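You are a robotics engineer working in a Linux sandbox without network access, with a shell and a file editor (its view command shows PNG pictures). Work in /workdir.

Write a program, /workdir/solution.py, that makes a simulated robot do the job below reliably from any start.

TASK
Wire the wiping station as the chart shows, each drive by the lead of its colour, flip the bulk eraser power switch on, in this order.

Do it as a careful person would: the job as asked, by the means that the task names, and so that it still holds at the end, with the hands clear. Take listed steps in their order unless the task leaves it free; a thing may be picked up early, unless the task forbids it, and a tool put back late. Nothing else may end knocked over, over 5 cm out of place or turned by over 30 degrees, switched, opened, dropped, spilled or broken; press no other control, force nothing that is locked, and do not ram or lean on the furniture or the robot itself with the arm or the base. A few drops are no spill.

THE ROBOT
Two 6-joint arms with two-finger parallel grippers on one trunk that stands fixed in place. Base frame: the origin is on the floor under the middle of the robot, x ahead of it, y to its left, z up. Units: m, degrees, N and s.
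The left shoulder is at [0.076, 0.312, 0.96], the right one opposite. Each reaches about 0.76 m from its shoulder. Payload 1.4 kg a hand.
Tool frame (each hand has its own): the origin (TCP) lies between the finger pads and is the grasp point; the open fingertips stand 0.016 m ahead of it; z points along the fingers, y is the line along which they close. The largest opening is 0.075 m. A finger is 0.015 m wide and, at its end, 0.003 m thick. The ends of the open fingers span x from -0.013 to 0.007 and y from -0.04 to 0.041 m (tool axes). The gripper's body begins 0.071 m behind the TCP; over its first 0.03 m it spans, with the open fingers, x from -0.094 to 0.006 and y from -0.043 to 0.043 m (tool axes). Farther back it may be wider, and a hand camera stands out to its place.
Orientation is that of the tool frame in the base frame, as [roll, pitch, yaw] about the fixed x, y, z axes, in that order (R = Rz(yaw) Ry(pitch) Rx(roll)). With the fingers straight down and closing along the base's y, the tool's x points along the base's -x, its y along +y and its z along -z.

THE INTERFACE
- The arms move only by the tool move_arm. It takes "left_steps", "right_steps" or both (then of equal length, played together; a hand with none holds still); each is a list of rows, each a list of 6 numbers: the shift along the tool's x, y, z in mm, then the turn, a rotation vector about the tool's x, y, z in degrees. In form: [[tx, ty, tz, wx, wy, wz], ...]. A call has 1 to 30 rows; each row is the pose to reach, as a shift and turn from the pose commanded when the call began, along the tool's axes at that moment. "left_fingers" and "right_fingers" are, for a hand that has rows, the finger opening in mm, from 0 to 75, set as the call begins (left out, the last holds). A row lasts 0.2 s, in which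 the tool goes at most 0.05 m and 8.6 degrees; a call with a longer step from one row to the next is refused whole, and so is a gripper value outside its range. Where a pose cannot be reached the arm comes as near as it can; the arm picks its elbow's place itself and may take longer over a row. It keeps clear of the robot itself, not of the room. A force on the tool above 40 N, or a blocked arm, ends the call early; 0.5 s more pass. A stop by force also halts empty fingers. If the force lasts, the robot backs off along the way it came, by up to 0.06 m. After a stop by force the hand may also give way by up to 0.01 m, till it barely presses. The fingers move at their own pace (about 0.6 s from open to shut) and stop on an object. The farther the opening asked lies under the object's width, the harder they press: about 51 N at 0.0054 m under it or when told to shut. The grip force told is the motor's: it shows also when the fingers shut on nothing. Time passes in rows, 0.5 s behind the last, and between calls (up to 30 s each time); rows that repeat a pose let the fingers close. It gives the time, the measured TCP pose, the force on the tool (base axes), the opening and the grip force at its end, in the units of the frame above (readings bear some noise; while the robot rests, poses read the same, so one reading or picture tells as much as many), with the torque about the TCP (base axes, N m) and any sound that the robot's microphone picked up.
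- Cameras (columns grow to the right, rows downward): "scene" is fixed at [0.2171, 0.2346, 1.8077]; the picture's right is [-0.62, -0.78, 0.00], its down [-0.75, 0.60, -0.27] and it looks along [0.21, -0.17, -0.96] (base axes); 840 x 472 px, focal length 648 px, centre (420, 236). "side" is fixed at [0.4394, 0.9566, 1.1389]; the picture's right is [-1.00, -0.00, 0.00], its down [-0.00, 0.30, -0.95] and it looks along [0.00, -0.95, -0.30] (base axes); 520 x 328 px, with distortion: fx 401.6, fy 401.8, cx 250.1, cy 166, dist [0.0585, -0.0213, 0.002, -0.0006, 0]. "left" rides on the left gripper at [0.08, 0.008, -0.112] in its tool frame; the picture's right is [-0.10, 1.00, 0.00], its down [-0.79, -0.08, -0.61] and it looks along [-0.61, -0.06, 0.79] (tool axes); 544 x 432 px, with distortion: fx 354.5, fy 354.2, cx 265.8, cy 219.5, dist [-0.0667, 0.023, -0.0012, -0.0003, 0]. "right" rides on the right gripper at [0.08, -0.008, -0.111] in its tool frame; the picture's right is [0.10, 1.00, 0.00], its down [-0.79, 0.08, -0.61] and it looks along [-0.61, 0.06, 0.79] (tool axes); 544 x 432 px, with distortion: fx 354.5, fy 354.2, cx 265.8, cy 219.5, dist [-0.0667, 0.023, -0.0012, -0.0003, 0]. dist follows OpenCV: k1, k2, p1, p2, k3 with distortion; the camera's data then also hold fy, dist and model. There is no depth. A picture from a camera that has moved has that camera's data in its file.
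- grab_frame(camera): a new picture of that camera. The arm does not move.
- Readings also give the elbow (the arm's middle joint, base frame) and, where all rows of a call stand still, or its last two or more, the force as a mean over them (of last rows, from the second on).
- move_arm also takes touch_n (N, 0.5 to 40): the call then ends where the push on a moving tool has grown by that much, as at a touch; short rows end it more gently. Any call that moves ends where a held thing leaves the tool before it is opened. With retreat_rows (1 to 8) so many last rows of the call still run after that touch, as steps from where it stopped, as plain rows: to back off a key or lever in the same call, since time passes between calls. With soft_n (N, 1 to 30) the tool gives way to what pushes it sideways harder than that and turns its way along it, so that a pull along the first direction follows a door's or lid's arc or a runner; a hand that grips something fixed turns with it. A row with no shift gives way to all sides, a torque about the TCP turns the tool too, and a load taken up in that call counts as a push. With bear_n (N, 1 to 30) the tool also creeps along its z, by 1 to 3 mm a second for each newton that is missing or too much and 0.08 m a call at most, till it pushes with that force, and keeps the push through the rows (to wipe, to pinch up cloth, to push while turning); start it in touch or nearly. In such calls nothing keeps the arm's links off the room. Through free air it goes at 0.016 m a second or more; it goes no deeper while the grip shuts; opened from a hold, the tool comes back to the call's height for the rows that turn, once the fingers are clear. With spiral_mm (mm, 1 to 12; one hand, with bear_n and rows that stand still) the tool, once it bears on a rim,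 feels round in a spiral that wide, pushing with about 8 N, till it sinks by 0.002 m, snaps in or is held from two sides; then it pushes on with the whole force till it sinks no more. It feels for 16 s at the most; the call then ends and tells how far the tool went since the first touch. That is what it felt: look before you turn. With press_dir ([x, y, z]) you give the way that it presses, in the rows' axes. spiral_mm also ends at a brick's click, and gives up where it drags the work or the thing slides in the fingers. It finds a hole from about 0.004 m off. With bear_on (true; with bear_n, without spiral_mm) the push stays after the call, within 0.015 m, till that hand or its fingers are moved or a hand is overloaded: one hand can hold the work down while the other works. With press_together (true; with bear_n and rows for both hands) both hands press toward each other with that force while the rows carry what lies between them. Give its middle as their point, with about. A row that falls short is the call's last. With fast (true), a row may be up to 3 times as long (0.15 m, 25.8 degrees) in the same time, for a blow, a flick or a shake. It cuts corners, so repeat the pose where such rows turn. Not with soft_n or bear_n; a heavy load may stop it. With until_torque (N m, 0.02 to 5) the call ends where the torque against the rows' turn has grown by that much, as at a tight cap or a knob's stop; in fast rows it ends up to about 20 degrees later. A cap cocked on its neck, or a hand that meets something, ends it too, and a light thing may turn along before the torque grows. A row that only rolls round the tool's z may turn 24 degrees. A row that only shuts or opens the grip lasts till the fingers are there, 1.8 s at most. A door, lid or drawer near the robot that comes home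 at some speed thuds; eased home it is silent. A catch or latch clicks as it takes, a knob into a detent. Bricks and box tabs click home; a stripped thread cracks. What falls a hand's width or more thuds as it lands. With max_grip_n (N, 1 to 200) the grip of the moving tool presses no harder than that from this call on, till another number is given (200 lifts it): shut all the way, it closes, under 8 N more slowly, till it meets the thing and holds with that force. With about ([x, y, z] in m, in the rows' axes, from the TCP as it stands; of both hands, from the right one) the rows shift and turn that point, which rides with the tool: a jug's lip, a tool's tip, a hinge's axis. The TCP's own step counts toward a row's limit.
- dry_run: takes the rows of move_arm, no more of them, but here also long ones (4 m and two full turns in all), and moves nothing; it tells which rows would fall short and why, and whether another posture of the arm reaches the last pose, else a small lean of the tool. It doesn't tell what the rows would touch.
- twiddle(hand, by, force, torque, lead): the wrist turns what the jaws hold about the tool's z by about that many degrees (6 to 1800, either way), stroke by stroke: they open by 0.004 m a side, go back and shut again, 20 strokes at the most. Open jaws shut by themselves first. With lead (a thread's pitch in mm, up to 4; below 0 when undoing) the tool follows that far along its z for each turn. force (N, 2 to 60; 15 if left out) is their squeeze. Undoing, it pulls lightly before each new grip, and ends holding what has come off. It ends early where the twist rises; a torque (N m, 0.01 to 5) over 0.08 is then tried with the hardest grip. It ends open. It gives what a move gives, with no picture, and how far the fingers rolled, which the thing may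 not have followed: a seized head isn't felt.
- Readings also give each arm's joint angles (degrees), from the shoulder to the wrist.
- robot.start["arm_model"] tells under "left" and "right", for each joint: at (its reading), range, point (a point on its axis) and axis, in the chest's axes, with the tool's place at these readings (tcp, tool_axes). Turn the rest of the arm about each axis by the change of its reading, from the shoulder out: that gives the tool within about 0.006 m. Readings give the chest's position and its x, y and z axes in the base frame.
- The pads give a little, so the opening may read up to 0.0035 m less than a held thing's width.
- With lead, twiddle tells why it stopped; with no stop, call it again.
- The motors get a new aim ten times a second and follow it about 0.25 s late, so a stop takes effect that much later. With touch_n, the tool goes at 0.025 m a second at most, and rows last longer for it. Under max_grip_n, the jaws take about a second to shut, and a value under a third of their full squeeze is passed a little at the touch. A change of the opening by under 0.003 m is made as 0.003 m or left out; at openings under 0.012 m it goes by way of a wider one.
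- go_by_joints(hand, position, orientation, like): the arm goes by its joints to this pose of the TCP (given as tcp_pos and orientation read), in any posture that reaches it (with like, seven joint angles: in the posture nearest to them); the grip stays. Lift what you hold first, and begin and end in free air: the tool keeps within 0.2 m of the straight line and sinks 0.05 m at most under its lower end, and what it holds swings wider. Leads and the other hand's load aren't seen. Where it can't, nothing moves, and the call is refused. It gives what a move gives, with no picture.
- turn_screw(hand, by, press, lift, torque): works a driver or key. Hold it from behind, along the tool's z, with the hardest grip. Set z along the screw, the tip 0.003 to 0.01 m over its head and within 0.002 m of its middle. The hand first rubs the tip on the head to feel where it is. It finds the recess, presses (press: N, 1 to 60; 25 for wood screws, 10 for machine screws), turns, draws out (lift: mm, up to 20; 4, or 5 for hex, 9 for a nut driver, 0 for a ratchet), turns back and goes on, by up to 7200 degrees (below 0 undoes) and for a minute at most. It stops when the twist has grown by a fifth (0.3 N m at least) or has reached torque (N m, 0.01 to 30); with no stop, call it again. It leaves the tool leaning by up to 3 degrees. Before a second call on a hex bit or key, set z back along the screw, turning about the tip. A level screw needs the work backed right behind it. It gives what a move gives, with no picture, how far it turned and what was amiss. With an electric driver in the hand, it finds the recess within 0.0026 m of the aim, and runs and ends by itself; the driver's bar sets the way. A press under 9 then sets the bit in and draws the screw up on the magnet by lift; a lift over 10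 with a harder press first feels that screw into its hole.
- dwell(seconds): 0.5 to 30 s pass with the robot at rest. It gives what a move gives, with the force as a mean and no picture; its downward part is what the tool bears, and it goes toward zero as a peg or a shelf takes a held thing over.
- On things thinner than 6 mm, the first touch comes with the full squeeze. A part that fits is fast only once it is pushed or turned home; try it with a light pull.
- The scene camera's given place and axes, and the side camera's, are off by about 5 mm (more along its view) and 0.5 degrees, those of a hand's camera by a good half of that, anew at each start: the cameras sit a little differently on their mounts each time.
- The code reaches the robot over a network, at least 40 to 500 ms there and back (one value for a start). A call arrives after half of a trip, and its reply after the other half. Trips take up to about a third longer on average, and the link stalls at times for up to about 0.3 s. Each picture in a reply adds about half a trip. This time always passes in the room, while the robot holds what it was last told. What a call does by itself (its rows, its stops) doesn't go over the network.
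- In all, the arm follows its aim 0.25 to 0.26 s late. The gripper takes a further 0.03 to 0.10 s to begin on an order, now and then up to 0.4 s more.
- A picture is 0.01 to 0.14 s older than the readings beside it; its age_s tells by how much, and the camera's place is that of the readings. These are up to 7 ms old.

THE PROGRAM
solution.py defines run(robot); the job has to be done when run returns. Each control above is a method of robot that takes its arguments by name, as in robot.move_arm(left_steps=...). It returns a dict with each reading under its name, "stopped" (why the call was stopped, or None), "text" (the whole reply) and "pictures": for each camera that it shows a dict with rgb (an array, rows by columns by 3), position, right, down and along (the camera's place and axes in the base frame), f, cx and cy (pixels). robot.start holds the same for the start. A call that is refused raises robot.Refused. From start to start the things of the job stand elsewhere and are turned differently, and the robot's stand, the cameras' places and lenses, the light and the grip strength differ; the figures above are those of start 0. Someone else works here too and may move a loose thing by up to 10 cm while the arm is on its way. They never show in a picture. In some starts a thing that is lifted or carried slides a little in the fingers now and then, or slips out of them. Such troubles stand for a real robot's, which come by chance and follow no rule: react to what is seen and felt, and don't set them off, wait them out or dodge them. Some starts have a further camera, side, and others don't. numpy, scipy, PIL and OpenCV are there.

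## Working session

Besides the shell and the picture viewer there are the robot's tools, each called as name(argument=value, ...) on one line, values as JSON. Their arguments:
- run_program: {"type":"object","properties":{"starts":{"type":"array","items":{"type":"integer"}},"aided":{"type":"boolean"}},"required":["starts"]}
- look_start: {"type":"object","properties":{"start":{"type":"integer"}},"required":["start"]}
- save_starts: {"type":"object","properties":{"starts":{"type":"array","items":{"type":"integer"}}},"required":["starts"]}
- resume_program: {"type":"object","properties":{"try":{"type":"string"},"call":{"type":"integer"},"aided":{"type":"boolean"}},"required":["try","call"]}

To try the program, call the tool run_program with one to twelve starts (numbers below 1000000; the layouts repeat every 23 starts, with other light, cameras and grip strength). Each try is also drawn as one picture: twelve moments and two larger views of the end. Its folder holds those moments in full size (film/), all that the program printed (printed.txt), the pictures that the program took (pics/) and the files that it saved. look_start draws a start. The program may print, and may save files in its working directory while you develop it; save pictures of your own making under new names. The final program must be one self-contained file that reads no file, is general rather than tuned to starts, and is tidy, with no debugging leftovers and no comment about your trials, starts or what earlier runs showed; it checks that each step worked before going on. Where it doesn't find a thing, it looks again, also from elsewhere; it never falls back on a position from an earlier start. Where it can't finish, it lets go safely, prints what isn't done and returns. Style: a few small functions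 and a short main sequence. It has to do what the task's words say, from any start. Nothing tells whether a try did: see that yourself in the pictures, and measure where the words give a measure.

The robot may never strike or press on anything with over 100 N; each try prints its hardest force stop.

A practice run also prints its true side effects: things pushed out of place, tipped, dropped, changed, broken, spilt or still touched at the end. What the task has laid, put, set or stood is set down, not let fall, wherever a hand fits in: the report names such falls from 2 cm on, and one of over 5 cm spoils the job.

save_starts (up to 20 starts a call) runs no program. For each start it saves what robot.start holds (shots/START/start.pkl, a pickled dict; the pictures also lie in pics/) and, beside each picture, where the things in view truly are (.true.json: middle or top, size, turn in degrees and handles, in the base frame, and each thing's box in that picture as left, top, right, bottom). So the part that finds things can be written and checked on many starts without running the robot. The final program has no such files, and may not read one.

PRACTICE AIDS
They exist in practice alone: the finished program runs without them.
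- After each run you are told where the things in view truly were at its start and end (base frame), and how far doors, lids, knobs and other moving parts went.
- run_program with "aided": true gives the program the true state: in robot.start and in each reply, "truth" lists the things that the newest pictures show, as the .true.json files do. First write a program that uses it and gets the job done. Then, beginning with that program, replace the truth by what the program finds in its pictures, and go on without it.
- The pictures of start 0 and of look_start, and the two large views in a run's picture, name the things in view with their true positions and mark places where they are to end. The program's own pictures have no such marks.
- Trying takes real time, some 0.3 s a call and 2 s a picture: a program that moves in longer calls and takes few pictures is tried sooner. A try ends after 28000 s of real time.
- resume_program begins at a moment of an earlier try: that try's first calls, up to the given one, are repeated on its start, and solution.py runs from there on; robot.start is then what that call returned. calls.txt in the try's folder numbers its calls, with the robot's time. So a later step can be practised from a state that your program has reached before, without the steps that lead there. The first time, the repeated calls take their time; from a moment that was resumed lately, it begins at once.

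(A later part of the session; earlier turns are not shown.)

View /workdir/tmp/a.png

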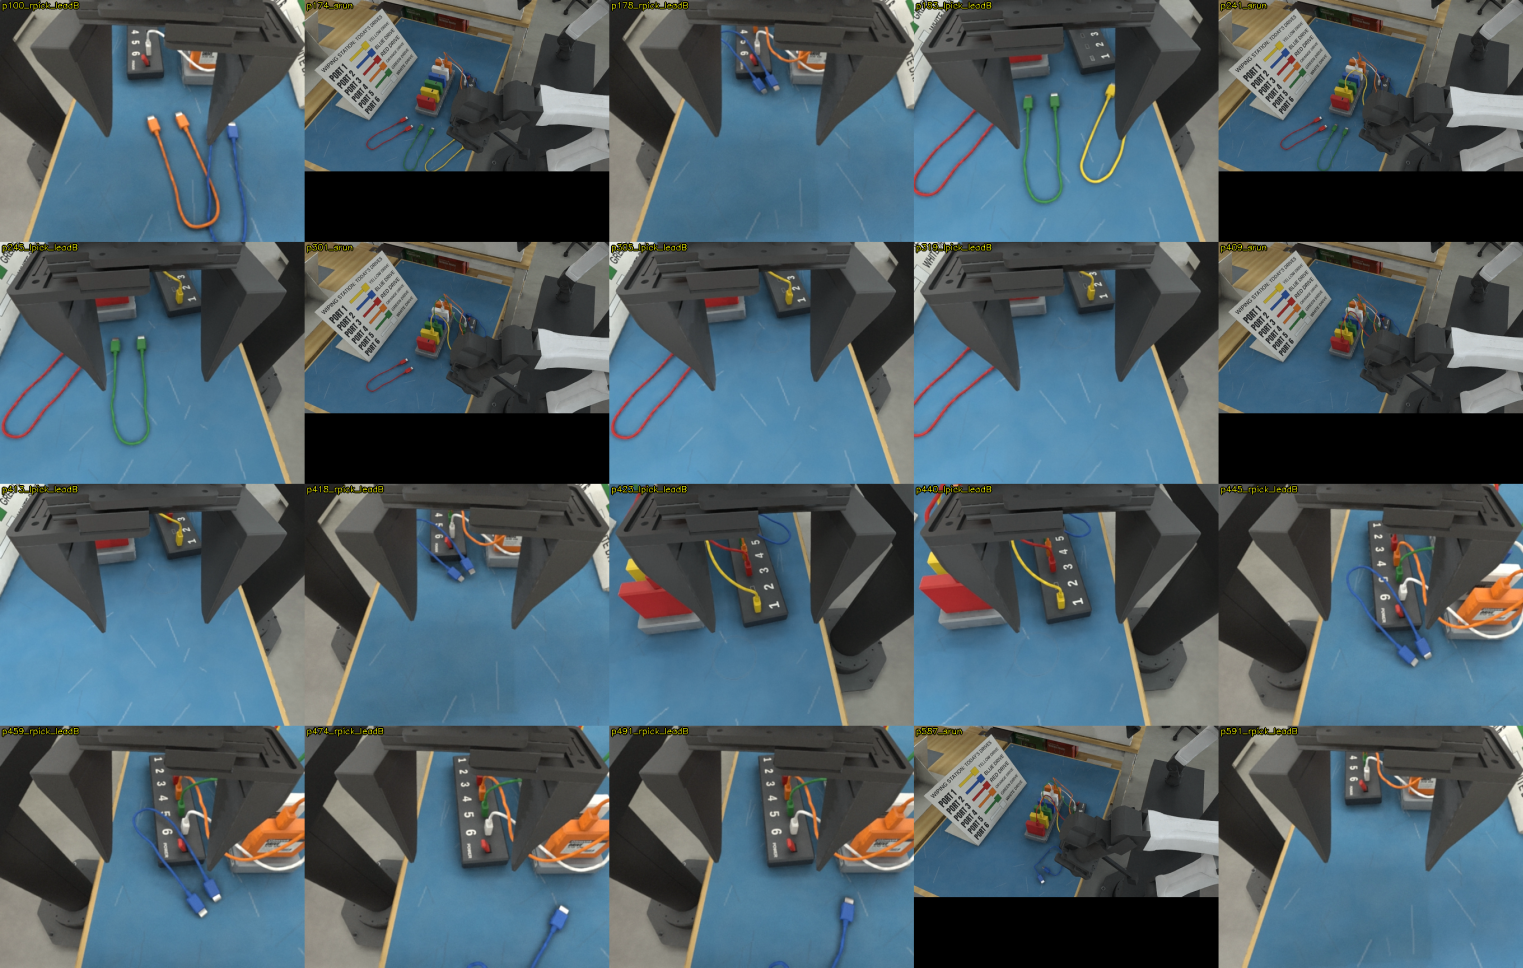

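```bash
cd /workdir; wc -l *.py
```

```text
    17 assemble.py
    32 chart.py
   177 core.py
    40 dev.py
    65 dev2.py
     9 dev3.py
    47 devx.py
    93 dv.py
   663 job.py
    45 kin.py
   111 leads.py
    90 plug.py
  1350 solution.py
    94 station.py
   138 vis.py
  2971 total
```

```bash
cd /workdir; cat job.py
```

```text
from plug import *
from leads import *
from chart import *

GRIP = np.array([-0.0038, 0, 0.0117])
LEAN = 59
SNUG = np.array([-0.002, 0, -0.0023])
HANG = np.array([0.395, 0.03, 0.875])
SEARCH = np.array([[0, 0, 0], [0, 0, 1], [-3, 0, 2], [0, 3, -1], [3, 0, 3], [0, -3, -2], [0, 0, 0]]) / 100
PATIENCE = 2000


def heading_of(T):
    return np.degrees(np.arctan2(-T[0, 1], T[1, 1]))


def lean_of(T):
    return np.degrees(np.arctan2(norm(T[:2, 2]), -T[2, 2]))


def grasp(point, heading, back=0.0, rise=0.0, lean=LEAN):
    """The tool's pose for holding an upright plug at this point, or back from there and above."""
    return tool(point + rot(0, 0, heading) @ [-back, 0, rise], heading, lean) @ frame(-GRIP)


HELD = inv(grasp(np.zeros(3), 0))


class Lost(Exception):
    """A hand has lost its end of the lead, or has to take it anew."""

    def __init__(self, side):
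        self.side = side


class Arms(Rig):
    """The rig with its hand cameras, calibrated on the fingers, and with what the hands hold."""

    def __init__(self, robot):
        self.told, self.mount, self.holds = {}, {}, {}
        for side in SIDES:
            picture, hand = robot.start["pictures"][side], read_pose(robot.start, side)
            self.told[side] = inv(hand) @ placed(picture)
            view = View(picture, hand, self.told[side])
            view.free[330:] = 0
            hand = fit([view], fingers(robot.start[side + "_grip_width"]), hand, [0.003, 0.003, 0.004] + [0.3] * 3, (25, 8, 3))[0]
            self.mount[side] = inv(hand) @ placed(picture)
        super().__init__(robot)

    def play(self, paths, fingers=None):
        for side in fingers or {}:
            self.holds.pop(side, None)
        done = super().play(paths, fingers)
        for side, thing in list(self.holds.items()):
            if self.width(side) < {"cable": 0.0003, "plug": 0.013}[thing]:
                print("SLIPPED", side, thing, self.width(side))  #D
                del self.holds[side]
                raise Lost(side)
        return done

    def wait(self, seconds):
        self.state = self.robot.dwell(seconds=seconds)

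    def lag(self, side):
        """How far the hand is held above its aim."""
        return self.pose(side)[2, 3] - self.aimed(side)[2, 3]

    def look(self, side):
        picture = self.robot.grab_frame(camera=side)["pictures"][side]
        return View(picture, self.corrected(side, placed(picture) @ inv(self.told[side])), self.mount[side], self.width(side))

    def look_past_fingers(self, side, T):
        """One view from T, put together from a picture with shut and one with open fingers."""
        self.play({side: self.path(side, [T]) + [joints(side, T)] * 2}, {side: 0})
        shut = self.look(side)
        self.grip(side, 75)
        view = self.look(side)
        both, fill = shut.free * view.free > 0, shut.free > view.free
        view.rgb[fill], view.free[fill] = shut.rgb[fill] * view.rgb[both].mean(0) / shut.rgb[both].mean(0), 1
        return view

    def together(self, poses, speed=0.3):
        """Moves both arms through their poses in the same time."""
        paths = {side: np.array(self.path(side, poses[side], speed)) for side in poses}
        count = max(map(len, paths.values()))
        for side, path in paths.items():
            rows, times = np.r_[[self.aim[side]], path], np.linspace(0, len(path), count + 1)[1:]
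            paths[side] = list(np.array([np.interp(times, range(len(rows)), q) for q in rows.T]).T)
        return self.play(paths)


def home(side):
    return tool([0.3, 0.35 * SIGN[side], 1.04], 0, 30)


def leave_start(arms):
    """Brings both hands home, over whatever stands beside the table."""
    ways = {side: [home(side)] for side in SIDES}
    for side in SIDES:
        y = arms.pose(side)[1, 3]
        if abs(y) > 0.5:
            ways[side][:0] = tool([0.25, y, 1.13], 15 * SIGN[side], 55), up(home(side), 0.06)
    arms.together(ways, 0.4)


def watching(point, heading, distance=0.09):
    return grasp(point, heading, distance, distance, 45)


class Station:
    """The poses of the rack and, in its axes, of the hub, what goes where, and what is plugged in."""

    def __init__(self):
        self.rack, self.hub, self.drives, self.ports, self.seated = None, None, None, None, set()

    def find(self, arms, side):
        """Finds the rack and the hub from above; gives the view that shows them, or None."""
        for point in ((0.37, 0.04, 0.96), (0.35, 0.08, 0.97), (0.38, 0, 0.95), (0.36, 0.04, 1.0)):
            view = arms.look_past_fingers(side, tool(point, 0, 22))
            rack, order, quality = find_rack(view)
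            hub, digits = find_hub(view, rack @ frame([-0.105, 0, -0.0755]), (0.04, 0.07))
            print("survey", side, rack[:3, 3], turn_of(rack), order, quality, (inv(rack) @ hub)[:3, 3], turn_of(hub), digits)  #D
            if quality > 0.7 and digits >= 5:
                self.rack, self.hub, self.drives = rack, inv(rack) @ hub, order
                return view

    def sights(self, arms, side):
        """An arm's joint readings in three postures, each with the hand's pose as seen in the rack's axes."""
        view, s = self.find(arms, side), SIGN[side]
        if view is None:
            return []
        seen = [(view, self.rack)]
        for T in (watching(HANG, -55 * s), grasp(self.rack[:3, 3] + [-0.08, 0, 0.06], 20 * s)):
            arms.move(side, T)
            view = arms.look(side)
            rack, quality = fit([view], rack_parts(self.drives), self.rack, [0.012] * 3 + [3] * 3, (60, 40, 20, 8, 3))
            print("  sight", rack[:3, 3], turn_of(rack), quality)  #D
            seen += [(view, rack)] * int(quality > 0.7)
        return [(side, joints(side, view.hand), inv(rack) @ view.hand) for view, rack in seen]

    def survey(self, arms):
        """Reads the chart, and finds the station and by it the errors of the joints' readings."""
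        for attempt in range(3):
            sights = []
            for side in SIDES:
                sights += self.sights(arms, side)
                for y, yaw in np.array([(0.05, 0), (0.15, -10)]) * SIGN[side]:
                    self.ports = self.ports or read_chart(arms.look_past_fingers(side, tool([0.43, y, 1.07], yaw, 40)))
                arms.move(side, home(side))
            offsets, rack, misfit = calibrate(sights)
            print("CALIBRATED", offsets, rack[:3, 3], turn_of(rack), misfit, len(sights), self.ports)  #D
            if self.ports and len(sights) >= 6 - attempt and misfit < 3 + attempt:
                arms.correct(offsets)
                self.rack, self.table = rack, rack[2, 3] - 0.104
                return True
        return False

    def socket(self, colour, end):
        if end == "drive":
            return self.rack @ frame(DRIVES[self.drives.index(colour)])
        return self.rack @ self.hub @ frame(PORTS[self.ports.index(colour)] if end == "hub" else SWITCH)

    def refit(self, view, end, clear=False):
        """Corrects the station's pose from a close view of the drives and of the hub's digits; False if it does not show."""
        level = frame(self.rack[:3, 3], rot(0, 0, turn_of(self.rack)[2]))
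        rack, quality = fit([view], rack_parts(self.drives), level, [0.005] * 3 + [0.7, 0.7, 1.5], (30, 15, 8, 3))
        if clear and quality < 0.5:
            rack, quality = fit([view], rack_parts(self.drives), level, [0.015] * 3 + [1, 1, 3], (60, 40, 20, 8, 3))
        self.dbg = f"{quality:.2f} {(rack[:3, 3] * 1000).round(1)} {turn_of(rack).round(1)}"  #D
        if quality > 0.5:
            self.rack = rack
        if end == "drive":
            return quality > 0.4
        if clear:
            hub = find_hub(view, self.rack @ self.hub, (0.02, 0.018))[0]
            hub, digits = fit_digits(view, hub, [0.005, 0.005, 0.003, 0.3, 0.1, 1.5])
            change = inv(self.rack @ self.hub) @ hub
            self.dbg += f" n{digits} {(change[:3, 3] * 1000).round(1)}"  #D
            if digits >= 3 and abs(change[2, 3]) < 0.0025:
                self.hub = self.hub @ frame(change[:3, 3] * [1, 1, 0], rot(0, 0, turn_of(change)[2]))
        else:
            hub, digits = fit_digits(view, self.rack @ self.hub, [0.001 if quality > 0.5 else 0.003] * 3 + [0.15, 0.1, 0.3])
            self.dbg += f" n{digits} {((hub - self.rack @ self.hub)[:3, 3] * 1000).round(1)}"  #D
            self.rack = hub @ inv(self.hub)
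        return quality > 0.4 or digits >= 3

    def clear_of_leads(self, side, T):
        """T, shifted outward to where the camera can rise and sink without hooking a wired lead."""
        gap = SIGN[side] * (at(T, HAND[-2])[1] - self.rack[1, 3])
        return frame([0, SIGN[side] * np.clip(0.24 - gap, 0, 0.08), 0]) @ T


def touch_table(arms, side, T):
    """Lowers the fingertips to T and on until the table holds them back, and gives its height."""
    give = T[2, 3] - forward(side, pushing(side, T, FINGERTIP, [0, 0, -8]))[2, 3]
    for depth in (0.003, 0.009, 0.015):
        arms.move(side, up(T, -give - depth), speed=0.06)
        if arms.lag(side) > 0.85 * give + 0.001:
            break
    return min(at(arms.pose(side), [[0.006, 0, 0.016], [-0.007, 0, 0.016]])[:, 2])


def pinch(arms, side, station, plan, thickest):
    """Takes a lead by its cable and lifts it a little; False if the fingers have none, or two."""
    opening, trim = float(np.clip(2000 * plan.room - 18, 14, 36)), np.zeros(3)
    outside = station.clear_of_leads(side, up(plan.pose, 0.05))
    arms.move(side, up(outside, 0.06), outside, up(plan.pose, 0.05), fingers=75)
    view = arms.look(side)
    T = aim_pinch(view, plan)
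    for attempt in range(3):
        if T is None:
            break
        arms.move(side, frame(trim) @ up(T, 0.02), fingers=opening, settle=plan.room < 0.02)
        height, now = touch_table(arms, side, frame(trim) @ T), arms.pose(side)
        T = aim_pinch(view, plan._replace(pose=up(T, height - at(T, FINGERTIP)[2])))
        if T is None:
            break
        off = at(inv(now), T[:3, 3])
        print("  touch", round(height, 4), "off", off, opening)  #D
        if abs(off[1]) * 1000 > max(opening / 2 - 7, 3) and attempt < 2:
            trim += now[:3, 1] * off[1] * [0.8, 0.8, 0]
            arms.move(side, up(now, 0.02))
            continue
        arms.play({side: [joints(side, up(arms.aimed(side), -0.004))] * 3}, {side: 0})
        arms.move(side, up(now, 0.055), speed=0.15)
        print("  pinched", arms.width(side))  #D
        if 0.0003 < arms.width(side) < thickest:
            arms.move(side, outside, up(outside, 0.06), speed=0.2)
            arms.holds[side] = "cable"
            return True
        arms.move(side, up(now, 0.01))
        arms.grip(side, opening)
        break
    arms.move(side, up(plan.pose, 0.05), outside, up(outside, 0.06))
    return False


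def lay_down(arms, side, station, fast=False):
    """Lays what a hand may still hold on the table: at its side, or before the hub if it is fast in a drive."""
    print("LAY DOWN", side)  #D
    arms.holds.pop(side, None)
    s, z = SIGN[side], min(arms.aimed(side)[2, 3], 1.08)
    x, far, near = (station.rack[0, 3] - 0.2, 0, 0) if fast else (0.43, 0.33 * s, 0.24 * s)
    high = tool([x, 0.04 + far, z], 0, np.interp(z, (0.85, 1.08), (10, 50)))
    arms.move(side, high, tool([x, 0.04 + near, station.table + 0.03], 0, 20), speed=0.2)
    arms.grip(side, 40)
    arms.move(side, up(arms.aimed(side), 0.1), home(side))


def pick_lead(arms, station, colours, sides):
    """Looks over the table until a hand has pinched one of these leads behind a plug; gives the hand and the pinch."""
    missed = []
    for x, y in ((0.49, 0.35), (0.42, 0.2), (0.55, 0.33)):
        for side in list(sides):
            s = SIGN[side]
            for attempt in range(4):
                view = arms.look_past_fingers(side, tool([x, 0.04 + y * s, 0.93], -90 * s, -8))
                middle = [x + 0.03, 0.04 + (y - 0.12) * s, station.table + 0.003]
                plan = plan_pinch(side, view, middle, colours, station.rack, station.rack @ station.hub, missed)
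                if not plan:
                    sides.reverse()
                    break
                print("plan", side, plan.colour, plan.pose[:3, 3], plan.way, round(plan.room, 3), np.round(plan_pinch.dbg[:3], 1))  #D
                if pinch(arms, side, station, plan, min(0.0026 + 0.0002 * len(missed), 0.0045)):
                    if plan.way:
                        return side, plan
                    lay_down(arms, side, station)
                missed.append(at(plan.pose, FINGERTIP))
                arms.move(side, tool([0.45, 0.04 + y * s, 0.93], 0, 0))
            arms.move(side, home(side))
    return None, None


def find_held(views):
    """The pose in the hand of a plug that the fingers have centred: how far ahead and how high its edges show."""
    shifts, score = np.moveaxis(np.mgrid[-0.02:0.0141:0.001, -0.0006:0.0007:0.0006, -0.014:0.011:0.0003], 0, -1).reshape(-1, 3), 0
    points = np.linspace(CREASES[:, [0, 1, 2]], CREASES[:, [0, 3, 4]], 7, axis=1) / 1000
    for view in views:
        rgb = cv2.GaussianBlur(np.sqrt(view.rgb), (0, 0), 0.8)
        pixels = view.pixels(at(view.hand @ HELD, shifts[:, None, None] + points))
        along = pixels[0, :, -1] - pixels[0, :, 0]
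        gx, gy = (sample(cv2.Sobel(rgb, cv2.CV_32F, *d), pixels).mean(2) for d in ((1, 0), (0, 1)))
        score += np.log(norm(gx * along[:, 1:] - gy * along[:, :1], axis=2) / norm(along, axis=1) + 3) @ CREASES[:, 5]
    return HELD @ frame(shifts[score.argmax()] * [1, 0, 1])


def facing(side, plug):
    """The heading, of the two, at which this hand takes the plug by its narrow sides."""
    return (heading_of(plug) + 55 * SIGN[side] + 90) % 180 - 90 - 55 * SIGN[side]


def present(arms, side, plug):
    """Turns and shifts the other hand if this one cannot take the plug that hangs from it; True if it did."""
    other, s = OTHER[side], SIGN[side]
    moves = [frame(HANG, rot(0, 0, turn)) @ frame(-plug[:3, 3]) for turn in range(-90, 91, 5)]
    strain = lambda M: abs(facing(side, M @ plug) + 50 * s)
    holding = lambda T: abs(heading_of(T) - 45 * s) + 20 * max(4 - slack(other, T), 0)
    move = min(moves, key=lambda M: max(strain(M), holding(M @ arms.aimed(other))) + 0.3 * strain(M))
    if strain(np.eye(4)) < max(35, strain(move) + 12) and norm(plug[:3, 3] - HANG) < 0.055:
        return False
    print("  present", turn_of(move), HANG - plug[:3, 3])  #D
    arms.together({other: [move @ arms.aimed(other)], side: [watching(HANG, heading_of(arms.aimed(side)))]}, 0.15)
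    return True


def spot(arms, side, colour):
    """The pose of the hanging plug, from looks in two directions; None if it does not show."""
    headings, swinging = [3 - 100 * SIGN[side], 3 - 43 * SIGN[side]], True
    for attempt, shift in enumerate(SEARCH):
        seen = []
        for heading in headings:
            turn = np.linspace(heading_of(arms.aimed(side)), heading, 4)[1:]
            arms.move(side, *[watching(HANG + shift, angle) for angle in turn], fingers=75)
< truncated lines 314-367 >
...s=50, speed=0.25, settle=True)
        if close_on(arms, side, T, 0.0165 + 0.0001 * attempt):
            arms.holds[side] = "plug"
            return True
        lean += 2 * (0.02 < arms.width(side) < 0.04)
        arms.grip(side, 60)
        arms.move(side, before, speed=0.2)
    return False


def raised(side):
    """The pose in which the other end of a lead, held by a plug, hangs ready."""
    return grasp(HANG + [0.028, 0.035 * SIGN[side], 0.285], -70 * SIGN[side])


def ready(side):
    return grasp(HANG + [0.02, 0.09 * SIGN[side], 0.14], -30 * SIGN[side])


def hand_over(arms, side, plan):
    """From a pinched cable to the far plug in the other hand, with the near plug hanging from it."""
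    other, s = OTHER[side], SIGN[side]
    place = lambda x, y, z, yaw, lean: tool(HANG + [x, y * s, z], yaw * s, lean)
    arms.move(side, tool([0.45, arms.aimed(side)[1, 3], 0.95], 0.6 * heading_of(plan.pose), 15), speed=0.3)
    top = 0.305 - plan.way
    arms.together({side: [place(0.01, 0.24, top, -10, 50), place(-0.035, 0.035, top, -50, 60)], other: [watching(HANG, 70 * s)]}, 0.25)
    if not catch(arms, other, plan.colour):
        return False
    arms.together({side: [place(0, 0.11, 0.15, -60, 60), place(-0.008, 0.012, plan.way + 0.005, -60, 70)],
                   other: [place(0, -0.08, 0.13, 70, LEAN), raised(other)]}, 0.2)
    arms.grip(side, 75)
    return True


class Reaching:
    """A hand at a socket or the switch. Places are those of the tip of what it holds, in the target's axes."""

    def __init__(self, arms, side, station, colour, end, held=HELD):
        self.arms, self.side, self.station, self.target = arms, side, station, (colour, end)
        self.held, self.socket = held, station.socket(colour, end)
        self.trim, self.level, self.pull, self.drift = np.array([0, -0.001 * SIGN[side], 0]), 0, 4.2, 0

    def pose(self, place, tilt=0):
        return self.socket @ frame(place, rot(0, tilt, 0)) @ frame(-TIP) @ inv(self.held)

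    def place(self):
        return at(inv(self.socket) @ self.arms.pose(self.side) @ self.held, TIP)

    def row(self, place, force, going=(0, 0, 0), tilt=0):
        """Joint aims for exerting a force at a place, with what the joints' friction takes when the tip is on its way."""
        T = self.pose(place, tilt)
        way = joints(self.side, self.pose(place + 0.001 * np.array(going), tilt)) - joints(self.side, T)
        return pushing(self.side, T, at(self.held, TIP), self.socket[:3, :3] @ force) + FRICTION * np.tanh(way / 0.03)

    def look(self, clear=False):
        view = self.arms.look(self.side)
        self.sighted = self.station.refit(view, self.target[1], clear)
        self.seen = inv(self.station.socket(*self.target)) @ view.hand
        print("  ", *self.target, self.arms.robot.tag, "q", self.station.dbg, "miss", (self.miss() * 1000).round(1), turn_of(self.seen @ self.held).round(1), self.arms.heard, self.arms.robot.near(str(self.target[0]), view.hand @ self.held))  #D
        return view

    def miss(self):
        return at(self.seen @ self.held, TIP) - [0, 0, self.level]

    def approach(self, *places):
        """Looks at the target from these places, and gives the views."""
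        views = []
        for place in places:
            self.arms.move(self.side, self.pose(place), speed=0.25)
            views.append(self.look(clear=True))
            self.socket = self.station.socket(*self.target)
        return views


class Plugging(Reaching):
    """A held plug at its socket."""

    def entered(self):
        x, y, z = self.miss()
        return abs(x) < 0.007 and abs(y) < 0.003 and -0.012 < z < -0.0013

    def land(self, place, first):
        """Sets the tip down. The first time tells how high the surface shows."""
        self.landed = place + self.trim
        lift = [] if first else [self.pose(self.place() + [0, 0, 0.016])]
        hover = self.arms.path(self.side, lift + [self.pose(self.landed + [0, 0, 0.007])], 0.15)
        self.arms.play({self.side: hover + shake(hover[-1]) + [self.row(self.landed, [0, 0, -f], (0, 0, -1)) for f in (0, 2, 4, 4)]})
        self.look()
        x, y, z = self.miss()
        if first and (abs(z) < 0.0013 or x > 0.005 and abs(z) < 0.0025):
            self.level = z
        self.trim = np.clip(self.trim + (place - self.miss()) * [1, 1, 0] * (0.9 if first else 0.6), -0.012, 0.012)

    def draw_back(self):
        """Drags the tip over the socket's mouth and presses; the next drag allows for how this one fell short or strayed."""
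        x, y, z = self.miss()
        ways = np.r_[np.arange(0, x + 0.009, 0.0015), x + 0.009]
        rows = [self.row(self.landed - [way, 0, 0], [-self.pull, 0, -4], (-1, 0, 0)) for way in ways]
        presses = ((0.007, 7), (0.002, 10), (0, 10), (0, 10), (0, 4))
        self.arms.play({self.side: rows + [self.row(self.landed - [x + way, 0, 0], [0, 0, -f], (0, 0, -1)) for way, f in presses]})
        self.look()
        self.pull = min(self.pull + 0.7 * (self.miss()[0] > -0.003), 7)
        self.drift = np.clip(0.65 * (self.miss()[1] - y), -0.002, 0.002)

    def enter(self, aside):
        """Measures how the plug sits in the fingers, sets it down behind the socket and draws it back until it drops in."""
        self.held, self.level = find_held(self.approach((-0.04, 0, 0.035), (0.006, 0, 0.016))), 0
        print("   held", ((inv(HELD) @ self.held)[:3, 3] * 1000).round(1), self.arms.width(self.side))  #D
        for attempt, behind in enumerate((0.008, 0.006, 0.006, 0.008, 0.006, 0.007)):
            if not self.sighted:
                break
            self.land(np.array([behind, aside - self.drift, 0]), attempt == 0)
            x, y, z = self.miss()
            if not self.entered() and -0.001 < x < 0.014 and abs(y - aside + self.drift) < 0.0012 and z > -0.003:
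                self.draw_back()
            if self.entered():
                return True
        return False

    def seat(self):
        """Pushes the entered plug home, rocking it more and more, until it snaps in."""
        for force, rock in ((18, -4), (21, -8), (22, 8), (24, -10), (24, 10), (27, -7), (28, 7)):
            if "snap" in self.arms.heard or not self.entered():
                break
            place = self.place() - [0, 0, 0.002]
            steps = ((0.5, 0), (1, 0), (1, 0.4), (1, 0.7), (1, 1), (1, 1), (1, -0.2), (1, -0.5), (0.5, 0), (0, 0), (0, 0))
            self.arms.play({self.side: [self.row(place, [0, 0, -share * force], tilt=tilt * rock) for share, tilt in steps]})
            print("SEAT", force, self.arms.heard)  #D
            if "snap" not in self.arms.heard:
                self.look()
        return "snap" in self.arms.heard

    def pull_out(self, *forces):
        """Draws the plug out of the socket; False if it is fast."""
        for force in forces:
            place = self.place()
            steps = ((0, 0.5), (0, 1), (0, 1), (0, 1), (0.01, 0.5), (0.025, 0))
            self.arms.play({self.side: [self.row(place + [0, 0, z], [0, 0, share * force]) for z, share in steps]})
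            print("PULL", force, self.place() - place, self.arms.heard)  #D
            if self.place()[2] > place[2] + 0.012:
                return True
        self.arms.move(self.side, self.pose(place))
        return False

    def leave(self):
        self.arms.play({self.side: [joints(self.side, self.arms.pose(self.side))]}, {self.side: 32})
        self.arms.move(self.side, self.pose((-0.035, 0, 0.002)), self.pose((-0.08, 0, 0.035)), home(self.side), speed=0.3)


def plug_in(arms, side, station, colour, end):
    """Puts the held plug into its socket and lets go of it."""
    plug, arms.heard = Plugging(arms, side, station, colour, end), ""
    if (end, arms.robot.force_hang.get(end, 0)) == (end, 1):  #D
        arms.robot.force_hang[end] = 0; plug.approach((-0.04, 0, 0.035), (0.006, 0, 0.016)); raise Lost(side)  #D
    for aside in (0, 0.0007, -0.0007):
        if plug.enter(aside) and plug.seat() or not plug.pull_out(7, 11) and plug.entered():
            station.seated.add((colour, end))
            return plug.leave()
    raise Lost(side)


def beside(station, colour, side):
    """Where this hand waits with its end of a lead while the other works at the drive."""
    return grasp(station.socket(colour, "drive")[:3, 3] + [-0.045, 0.135 * SIGN[side], 0.12], -45 * SIGN[side], lean=55)


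def unplug(arms, side, station, colour):
    """Takes a lead's plug out of its drive again."""
    print("UNPLUG", side, colour)  #D
    plug = Plugging(arms, side, station, colour, "drive")
    arms.move(side, plug.pose((-0.08, 0, 0.035)), fingers=36)
    plug.approach((-0.04, 0, 0.015), (-0.025, 0, 0))
    arms.move(side, plug.pose((0.003, 0, -0.005)), speed=0.15, settle=True)
    if 0.015 < arms.grip(side, 0) < 0.0175 and plug.pull_out(18, 27):
        arms.holds[side] = "plug"
        station.seated.remove((colour, "drive"))
    else:
        plug.leave()


def drive_hand(station, colour):
    """The hand that takes a lead's end to its drive, so that both ends are in easy reach."""
    reach = lambda side, end: slack(side, station.socket(colour, end) @ frame([0, 0, 0.03]) @ inv(HELD))
    return max(SIDES, key=lambda side: min(reach(side, "drive"), reach(OTHER[side], "hub")))


def connect(arms, station, colour):
    """With one plug in each hand: the drive's end first, then the hub's."""
    side = drive_hand(station, colour)
    other = OTHER[side]
    drive, port = station.socket(colour, "drive")[:3, 3], station.socket(colour, "hub")[:3, 3]
    arms.together({side: [ready(side), grasp(drive + [-0.08, 0, 0.11], 0)],
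                   other: [ready(other), beside(station, colour, other)]}, 0.25)
    plug_in(arms, side, station, colour, "drive")
    arms.move(other, grasp(port + [-0.07, 0, 0.13], 0), speed=0.25)
    plug_in(arms, other, station, colour, "hub")


def hang_again(arms, station, colour, side):
    """Lets this hand's end of the lead hang from the other hand once more, pulled straight; False if that hand has no plug."""
    other = OTHER[side]
    print("HANG AGAIN", side, arms.holds)  #D
    if side not in arms.holds:
        arms.grip(side, 40)
    if (colour, "drive") in station.seated:
        arms.move(side, up(arms.aimed(side), 0.04), ready(side), beside(station, colour, side))
        unplug(arms, other, station, colour)
    if arms.holds.get(other) != "plug":
        return False
    arms.together({k: [up(arms.aimed(k), 0.04), ready(k)] for k in SIDES}, 0.2)
    low = grasp(HANG, -60 * SIGN[side], 0, 0.02) if side in arms.holds else watching(HANG, -60 * SIGN[side])
    arms.together({other: [raised(other)], side: [low]}, 0.2)
    if side in arms.holds:
        arms.look(side)  #D
        arms.play({side: [pushing(side, up(low, -0.03 * share), GRIP, [0, 0, -6 * share]) for share in (0.3, 0.6, 0.8, 1, 1, 1, 1)]})
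        arms.look(side)  #D
        arms.move(side, up(low, -0.005), speed=0.1)
        arms.look(side)  #D
    arms.grip(side, 75)
    return True


def wire(arms, station, side, plan):
    """From a pinched lead to both its ends in their sockets; where that fails, the hands let go of it."""
    for attempt in range(5):
        try:
            hanging = hang_again(arms, station, plan.colour, side) if attempt else hand_over(arms, side, plan)
            if hanging and catch(arms, side, plan.colour):
                arms.robot.check("both", arms, station, plan.colour, side)  #D
                return connect(arms, station, plan.colour)
            if (plan.colour, "drive") not in station.seated:
                break
        except Lost as lost:
            side = lost.side
    let_go(arms, station, (plan.colour, "drive") in station.seated)


def let_go(arms, station, fast):
    """Frees both hands, of which the last lays down what it holds: before the hub if the lead's other end is fast."""
    order, arms.holds = sorted(SIDES, key=lambda side: (side in arms.holds, arms.width(side) < 0.02)), {}
    arms.grip(order[0], 60)
    arms.move(order[0], arms.aimed(order[0]) @ frame([0, 0, -0.05]), home(order[0]))
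    lay_down(arms, order[1], station, fast)


def tilt_lever(arms, side, station, swing, force):
    """Takes the switch's lever by its sides and tilts it over about its pivot, bearing on it so that the hub stays put."""
    hold = tool(rot(0, -25, 0) @ [0, 0, 0.017], 0, 55) @ frame([0.001, 0, -0.009])
    lever, start = Reaching(arms, side, station, None, "switch", inv(frame(TIP) @ hold)), np.array([-0.012, 0, 0.008])
    arms.move(side, lever.pose((-0.06, 0, 0.1)), fingers=30)
    lever.approach((-0.04, 0.02, 0.025))
    arms.move(side, lever.pose(start), settle=True)
    lever.look()
    aim = np.clip(0.6 * (start - lever.miss()), -0.005, 0.005)
    arms.move(side, lever.pose(aim), settle=True)
    arms.heard = ""; lever.look()  #D
    if 0.01 < arms.grip(side, 0) < 0.018:
        lever.look()  #D
        steps = [(0, 0.5)] + [(angle, 1) for angle in np.linspace(0, swing, 10)] + [(swing, share) for share in (1, 0.5, 0, 0)]
        arms.play({side: [lever.row(aim, rot(0, angle - 25, 0) @ [0, 0, -share * force], tilt=angle) for angle, share in steps]})
        lever.look()  #D
    arms.grip(side, 30)
    arms.move(side, lever.pose(aim + start), lever.pose((-0.04, 0, 0.025)), lever.pose((-0.06, 0, 0.1)), speed=0.25)


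def switch_on(arms, station, side="right"):
    """Flips the switch, and looks from above whether its lever leans away from the robot."""
    for swing, force in ((40, 8), (46, 14), (52, 20), (52, 8)):
        tilt_lever(arms, side, station, swing, force)
        view = arms.look_past_fingers(side, tool([0.37, 0, 0.97], 0, 22))
        station.refit(view, "hub", True)
        lean = switch_lean(view, find_hub(view, station.rack @ station.hub, (0.03, 0.018))[0])
        print("SWITCH", force, arms.heard, station.dbg, lean)  #D
        if lean > 0.002:
            break
    arms.move(side, home(side))
    return lean > 0.002


def run(robot):
    arms, station, sides = Arms(robot), Station(), list(SIDES)
    sides = sides[::robot.first]  #D
    leave_start(arms)
    if not station.survey(arms):
        return print("Nothing done: the station or its chart was not found.")
    robot.check("cal", arms, station)  #D
    todo = lambda: [colour for colour in station.ports if (colour, "hub") not in station.seated]
    while todo() and arms.state["t"] < PATIENCE:
        side, plan = pick_lead(arms, station, [colour for colour in todo() if (colour, "drive") not in station.seated], sides)
        if not plan:
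            break
        wire(arms, station, side, plan)
        robot.grab_frame(camera="scene"), robot.check("done", arms, station, plan.colour, side)  #D
    if todo():
        print("Not done: the leads", ", ".join(todo()), "are not wired, and the switch is still off.")
    elif not switch_on(arms, station):
        print("Not done: all leads are wired, but the switch is still off.")
```

```bash
cd /workdir; sed -n 308,372p job.py
```

```text
    headings, swinging = [3 - 100 * SIGN[side], 3 - 43 * SIGN[side]], True
    for attempt, shift in enumerate(SEARCH):
        seen = []
        for heading in headings:
            turn = np.linspace(heading_of(arms.aimed(side)), heading, 4)[1:]
            arms.move(side, *[watching(HANG + shift, angle) for angle in turn], fingers=75)
            if swinging:
                arms.wait(3)
            view, swinging = arms.look(side), False
            found, quality = find_plug(view, colour, frame(HANG + shift), 0.075, 42)
            print("  hang", found[:3, 3], round(facing(side, found)), round(180 - lean_of(found)), np.round(find_plug.dbg, 2), arms.robot.tag, arms.robot.near(colour, found))  #D
            seen += [(view, found)] * int(quality > 1.4)
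        headings.reverse()
        if len(seen) == 2:
            plug, miss = cross_plug(*zip(*seen), colour)
            print("  cross", plug[:3, 3], round(facing(side, plug)), turn_of(rot(0, 0, -facing(side, plug)) @ plug[:3, :3] @ rot(0, 0, 180 * (abs(facing(side, plug) - heading_of(plug)) % 360 > 90))).round(), round(miss * 1000, 1))  #D
            if miss < 0.004 + 0.001 * attempt:
                swinging = attempt < 5 and present(arms, side, plug)
                if not swinging:
                    return plug


def catching(side, plug, rise, lean):
    """The tool's pose for taking a hanging plug: it follows the plug's tilt as far as the arm and the cable let it."""
    heading = facing(side, plug)
    x, y, z = rot(0, 0, -heading) @ plug[:3, 2]
    roll, pitch = np.degrees(np.arctan2([-y, x], z))
    pitch = np.interp(pitch, (-20, -3, 0, 4, 8, 15), (-19, -1, 0, 4, 4, 10))
    turns = [rot(0, 0, heading) @ rot(a, 0, 0) @ rot(0, pitch, 0) for a in np.linspace(np.clip(roll, -35, 35), 0, 6)]
    return max((frame(plug[:3, 3], R) @ grasp(np.zeros(3), 0, -0.0035, rise, lean) for R in turns), key=lambda T: min(slack(side, T), 5))


def close_on(arms, side, T, widest):
    """Shuts the fingers on the plug, anew until it sits snugly; False if they do not have it by its narrow sides."""
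    for attempt in range(4):
        width = arms.grip(side, 0)
        view = arms.look(side)
        off = (inv(HELD) @ find_held([view]))[:3, 3] - SNUG
        print("CAUGHT", width, (off * 1000).round(1), arms.robot.tag, turn_of(inv(T) @ view.hand).round(1), arms.robot.near(arms.colour, view.hand @ HELD))  #D
        if not 0.0145 < width < widest:
            break
        if width > 0.0153 and norm(off / [0.005, 1, 0.003], np.inf) < 1 + 0.15 * attempt:
            return True
        arms.grip(side, 50)
        T = T @ HELD @ frame(0.9 * off) @ inv(HELD)
        arms.move(side, T, settle=True)
    return False


def catch(arms, side, colour):
    """Takes the plug that hangs from the other hand."""
    lean, rise = LEAN + 1, 0.0025 if arms.holds[OTHER[side]] == "cable" else 0.005
    arms.colour = colour  #D
    for attempt in range(5):
        plug = spot(arms, side, colour)
        if plug is None:
            break
        T, heading = catching(side, plug, rise, lean), facing(side, plug)
        before = frame(rot(0, 0, heading) @ [-0.055, 0, 0.01]) @ T
        arms.move(side, watching(plug[:3, 3], heading, 0.075), before, T, fingers=50, speed=0.25, settle=True)
        if close_on(arms, side, T, 0.0165 + 0.0001 * attempt):
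            arms.holds[side] = "plug"
            return True
        lean += 2 * (0.02 < arms.width(side) < 0.04)
        arms.grip(side, 60)
```

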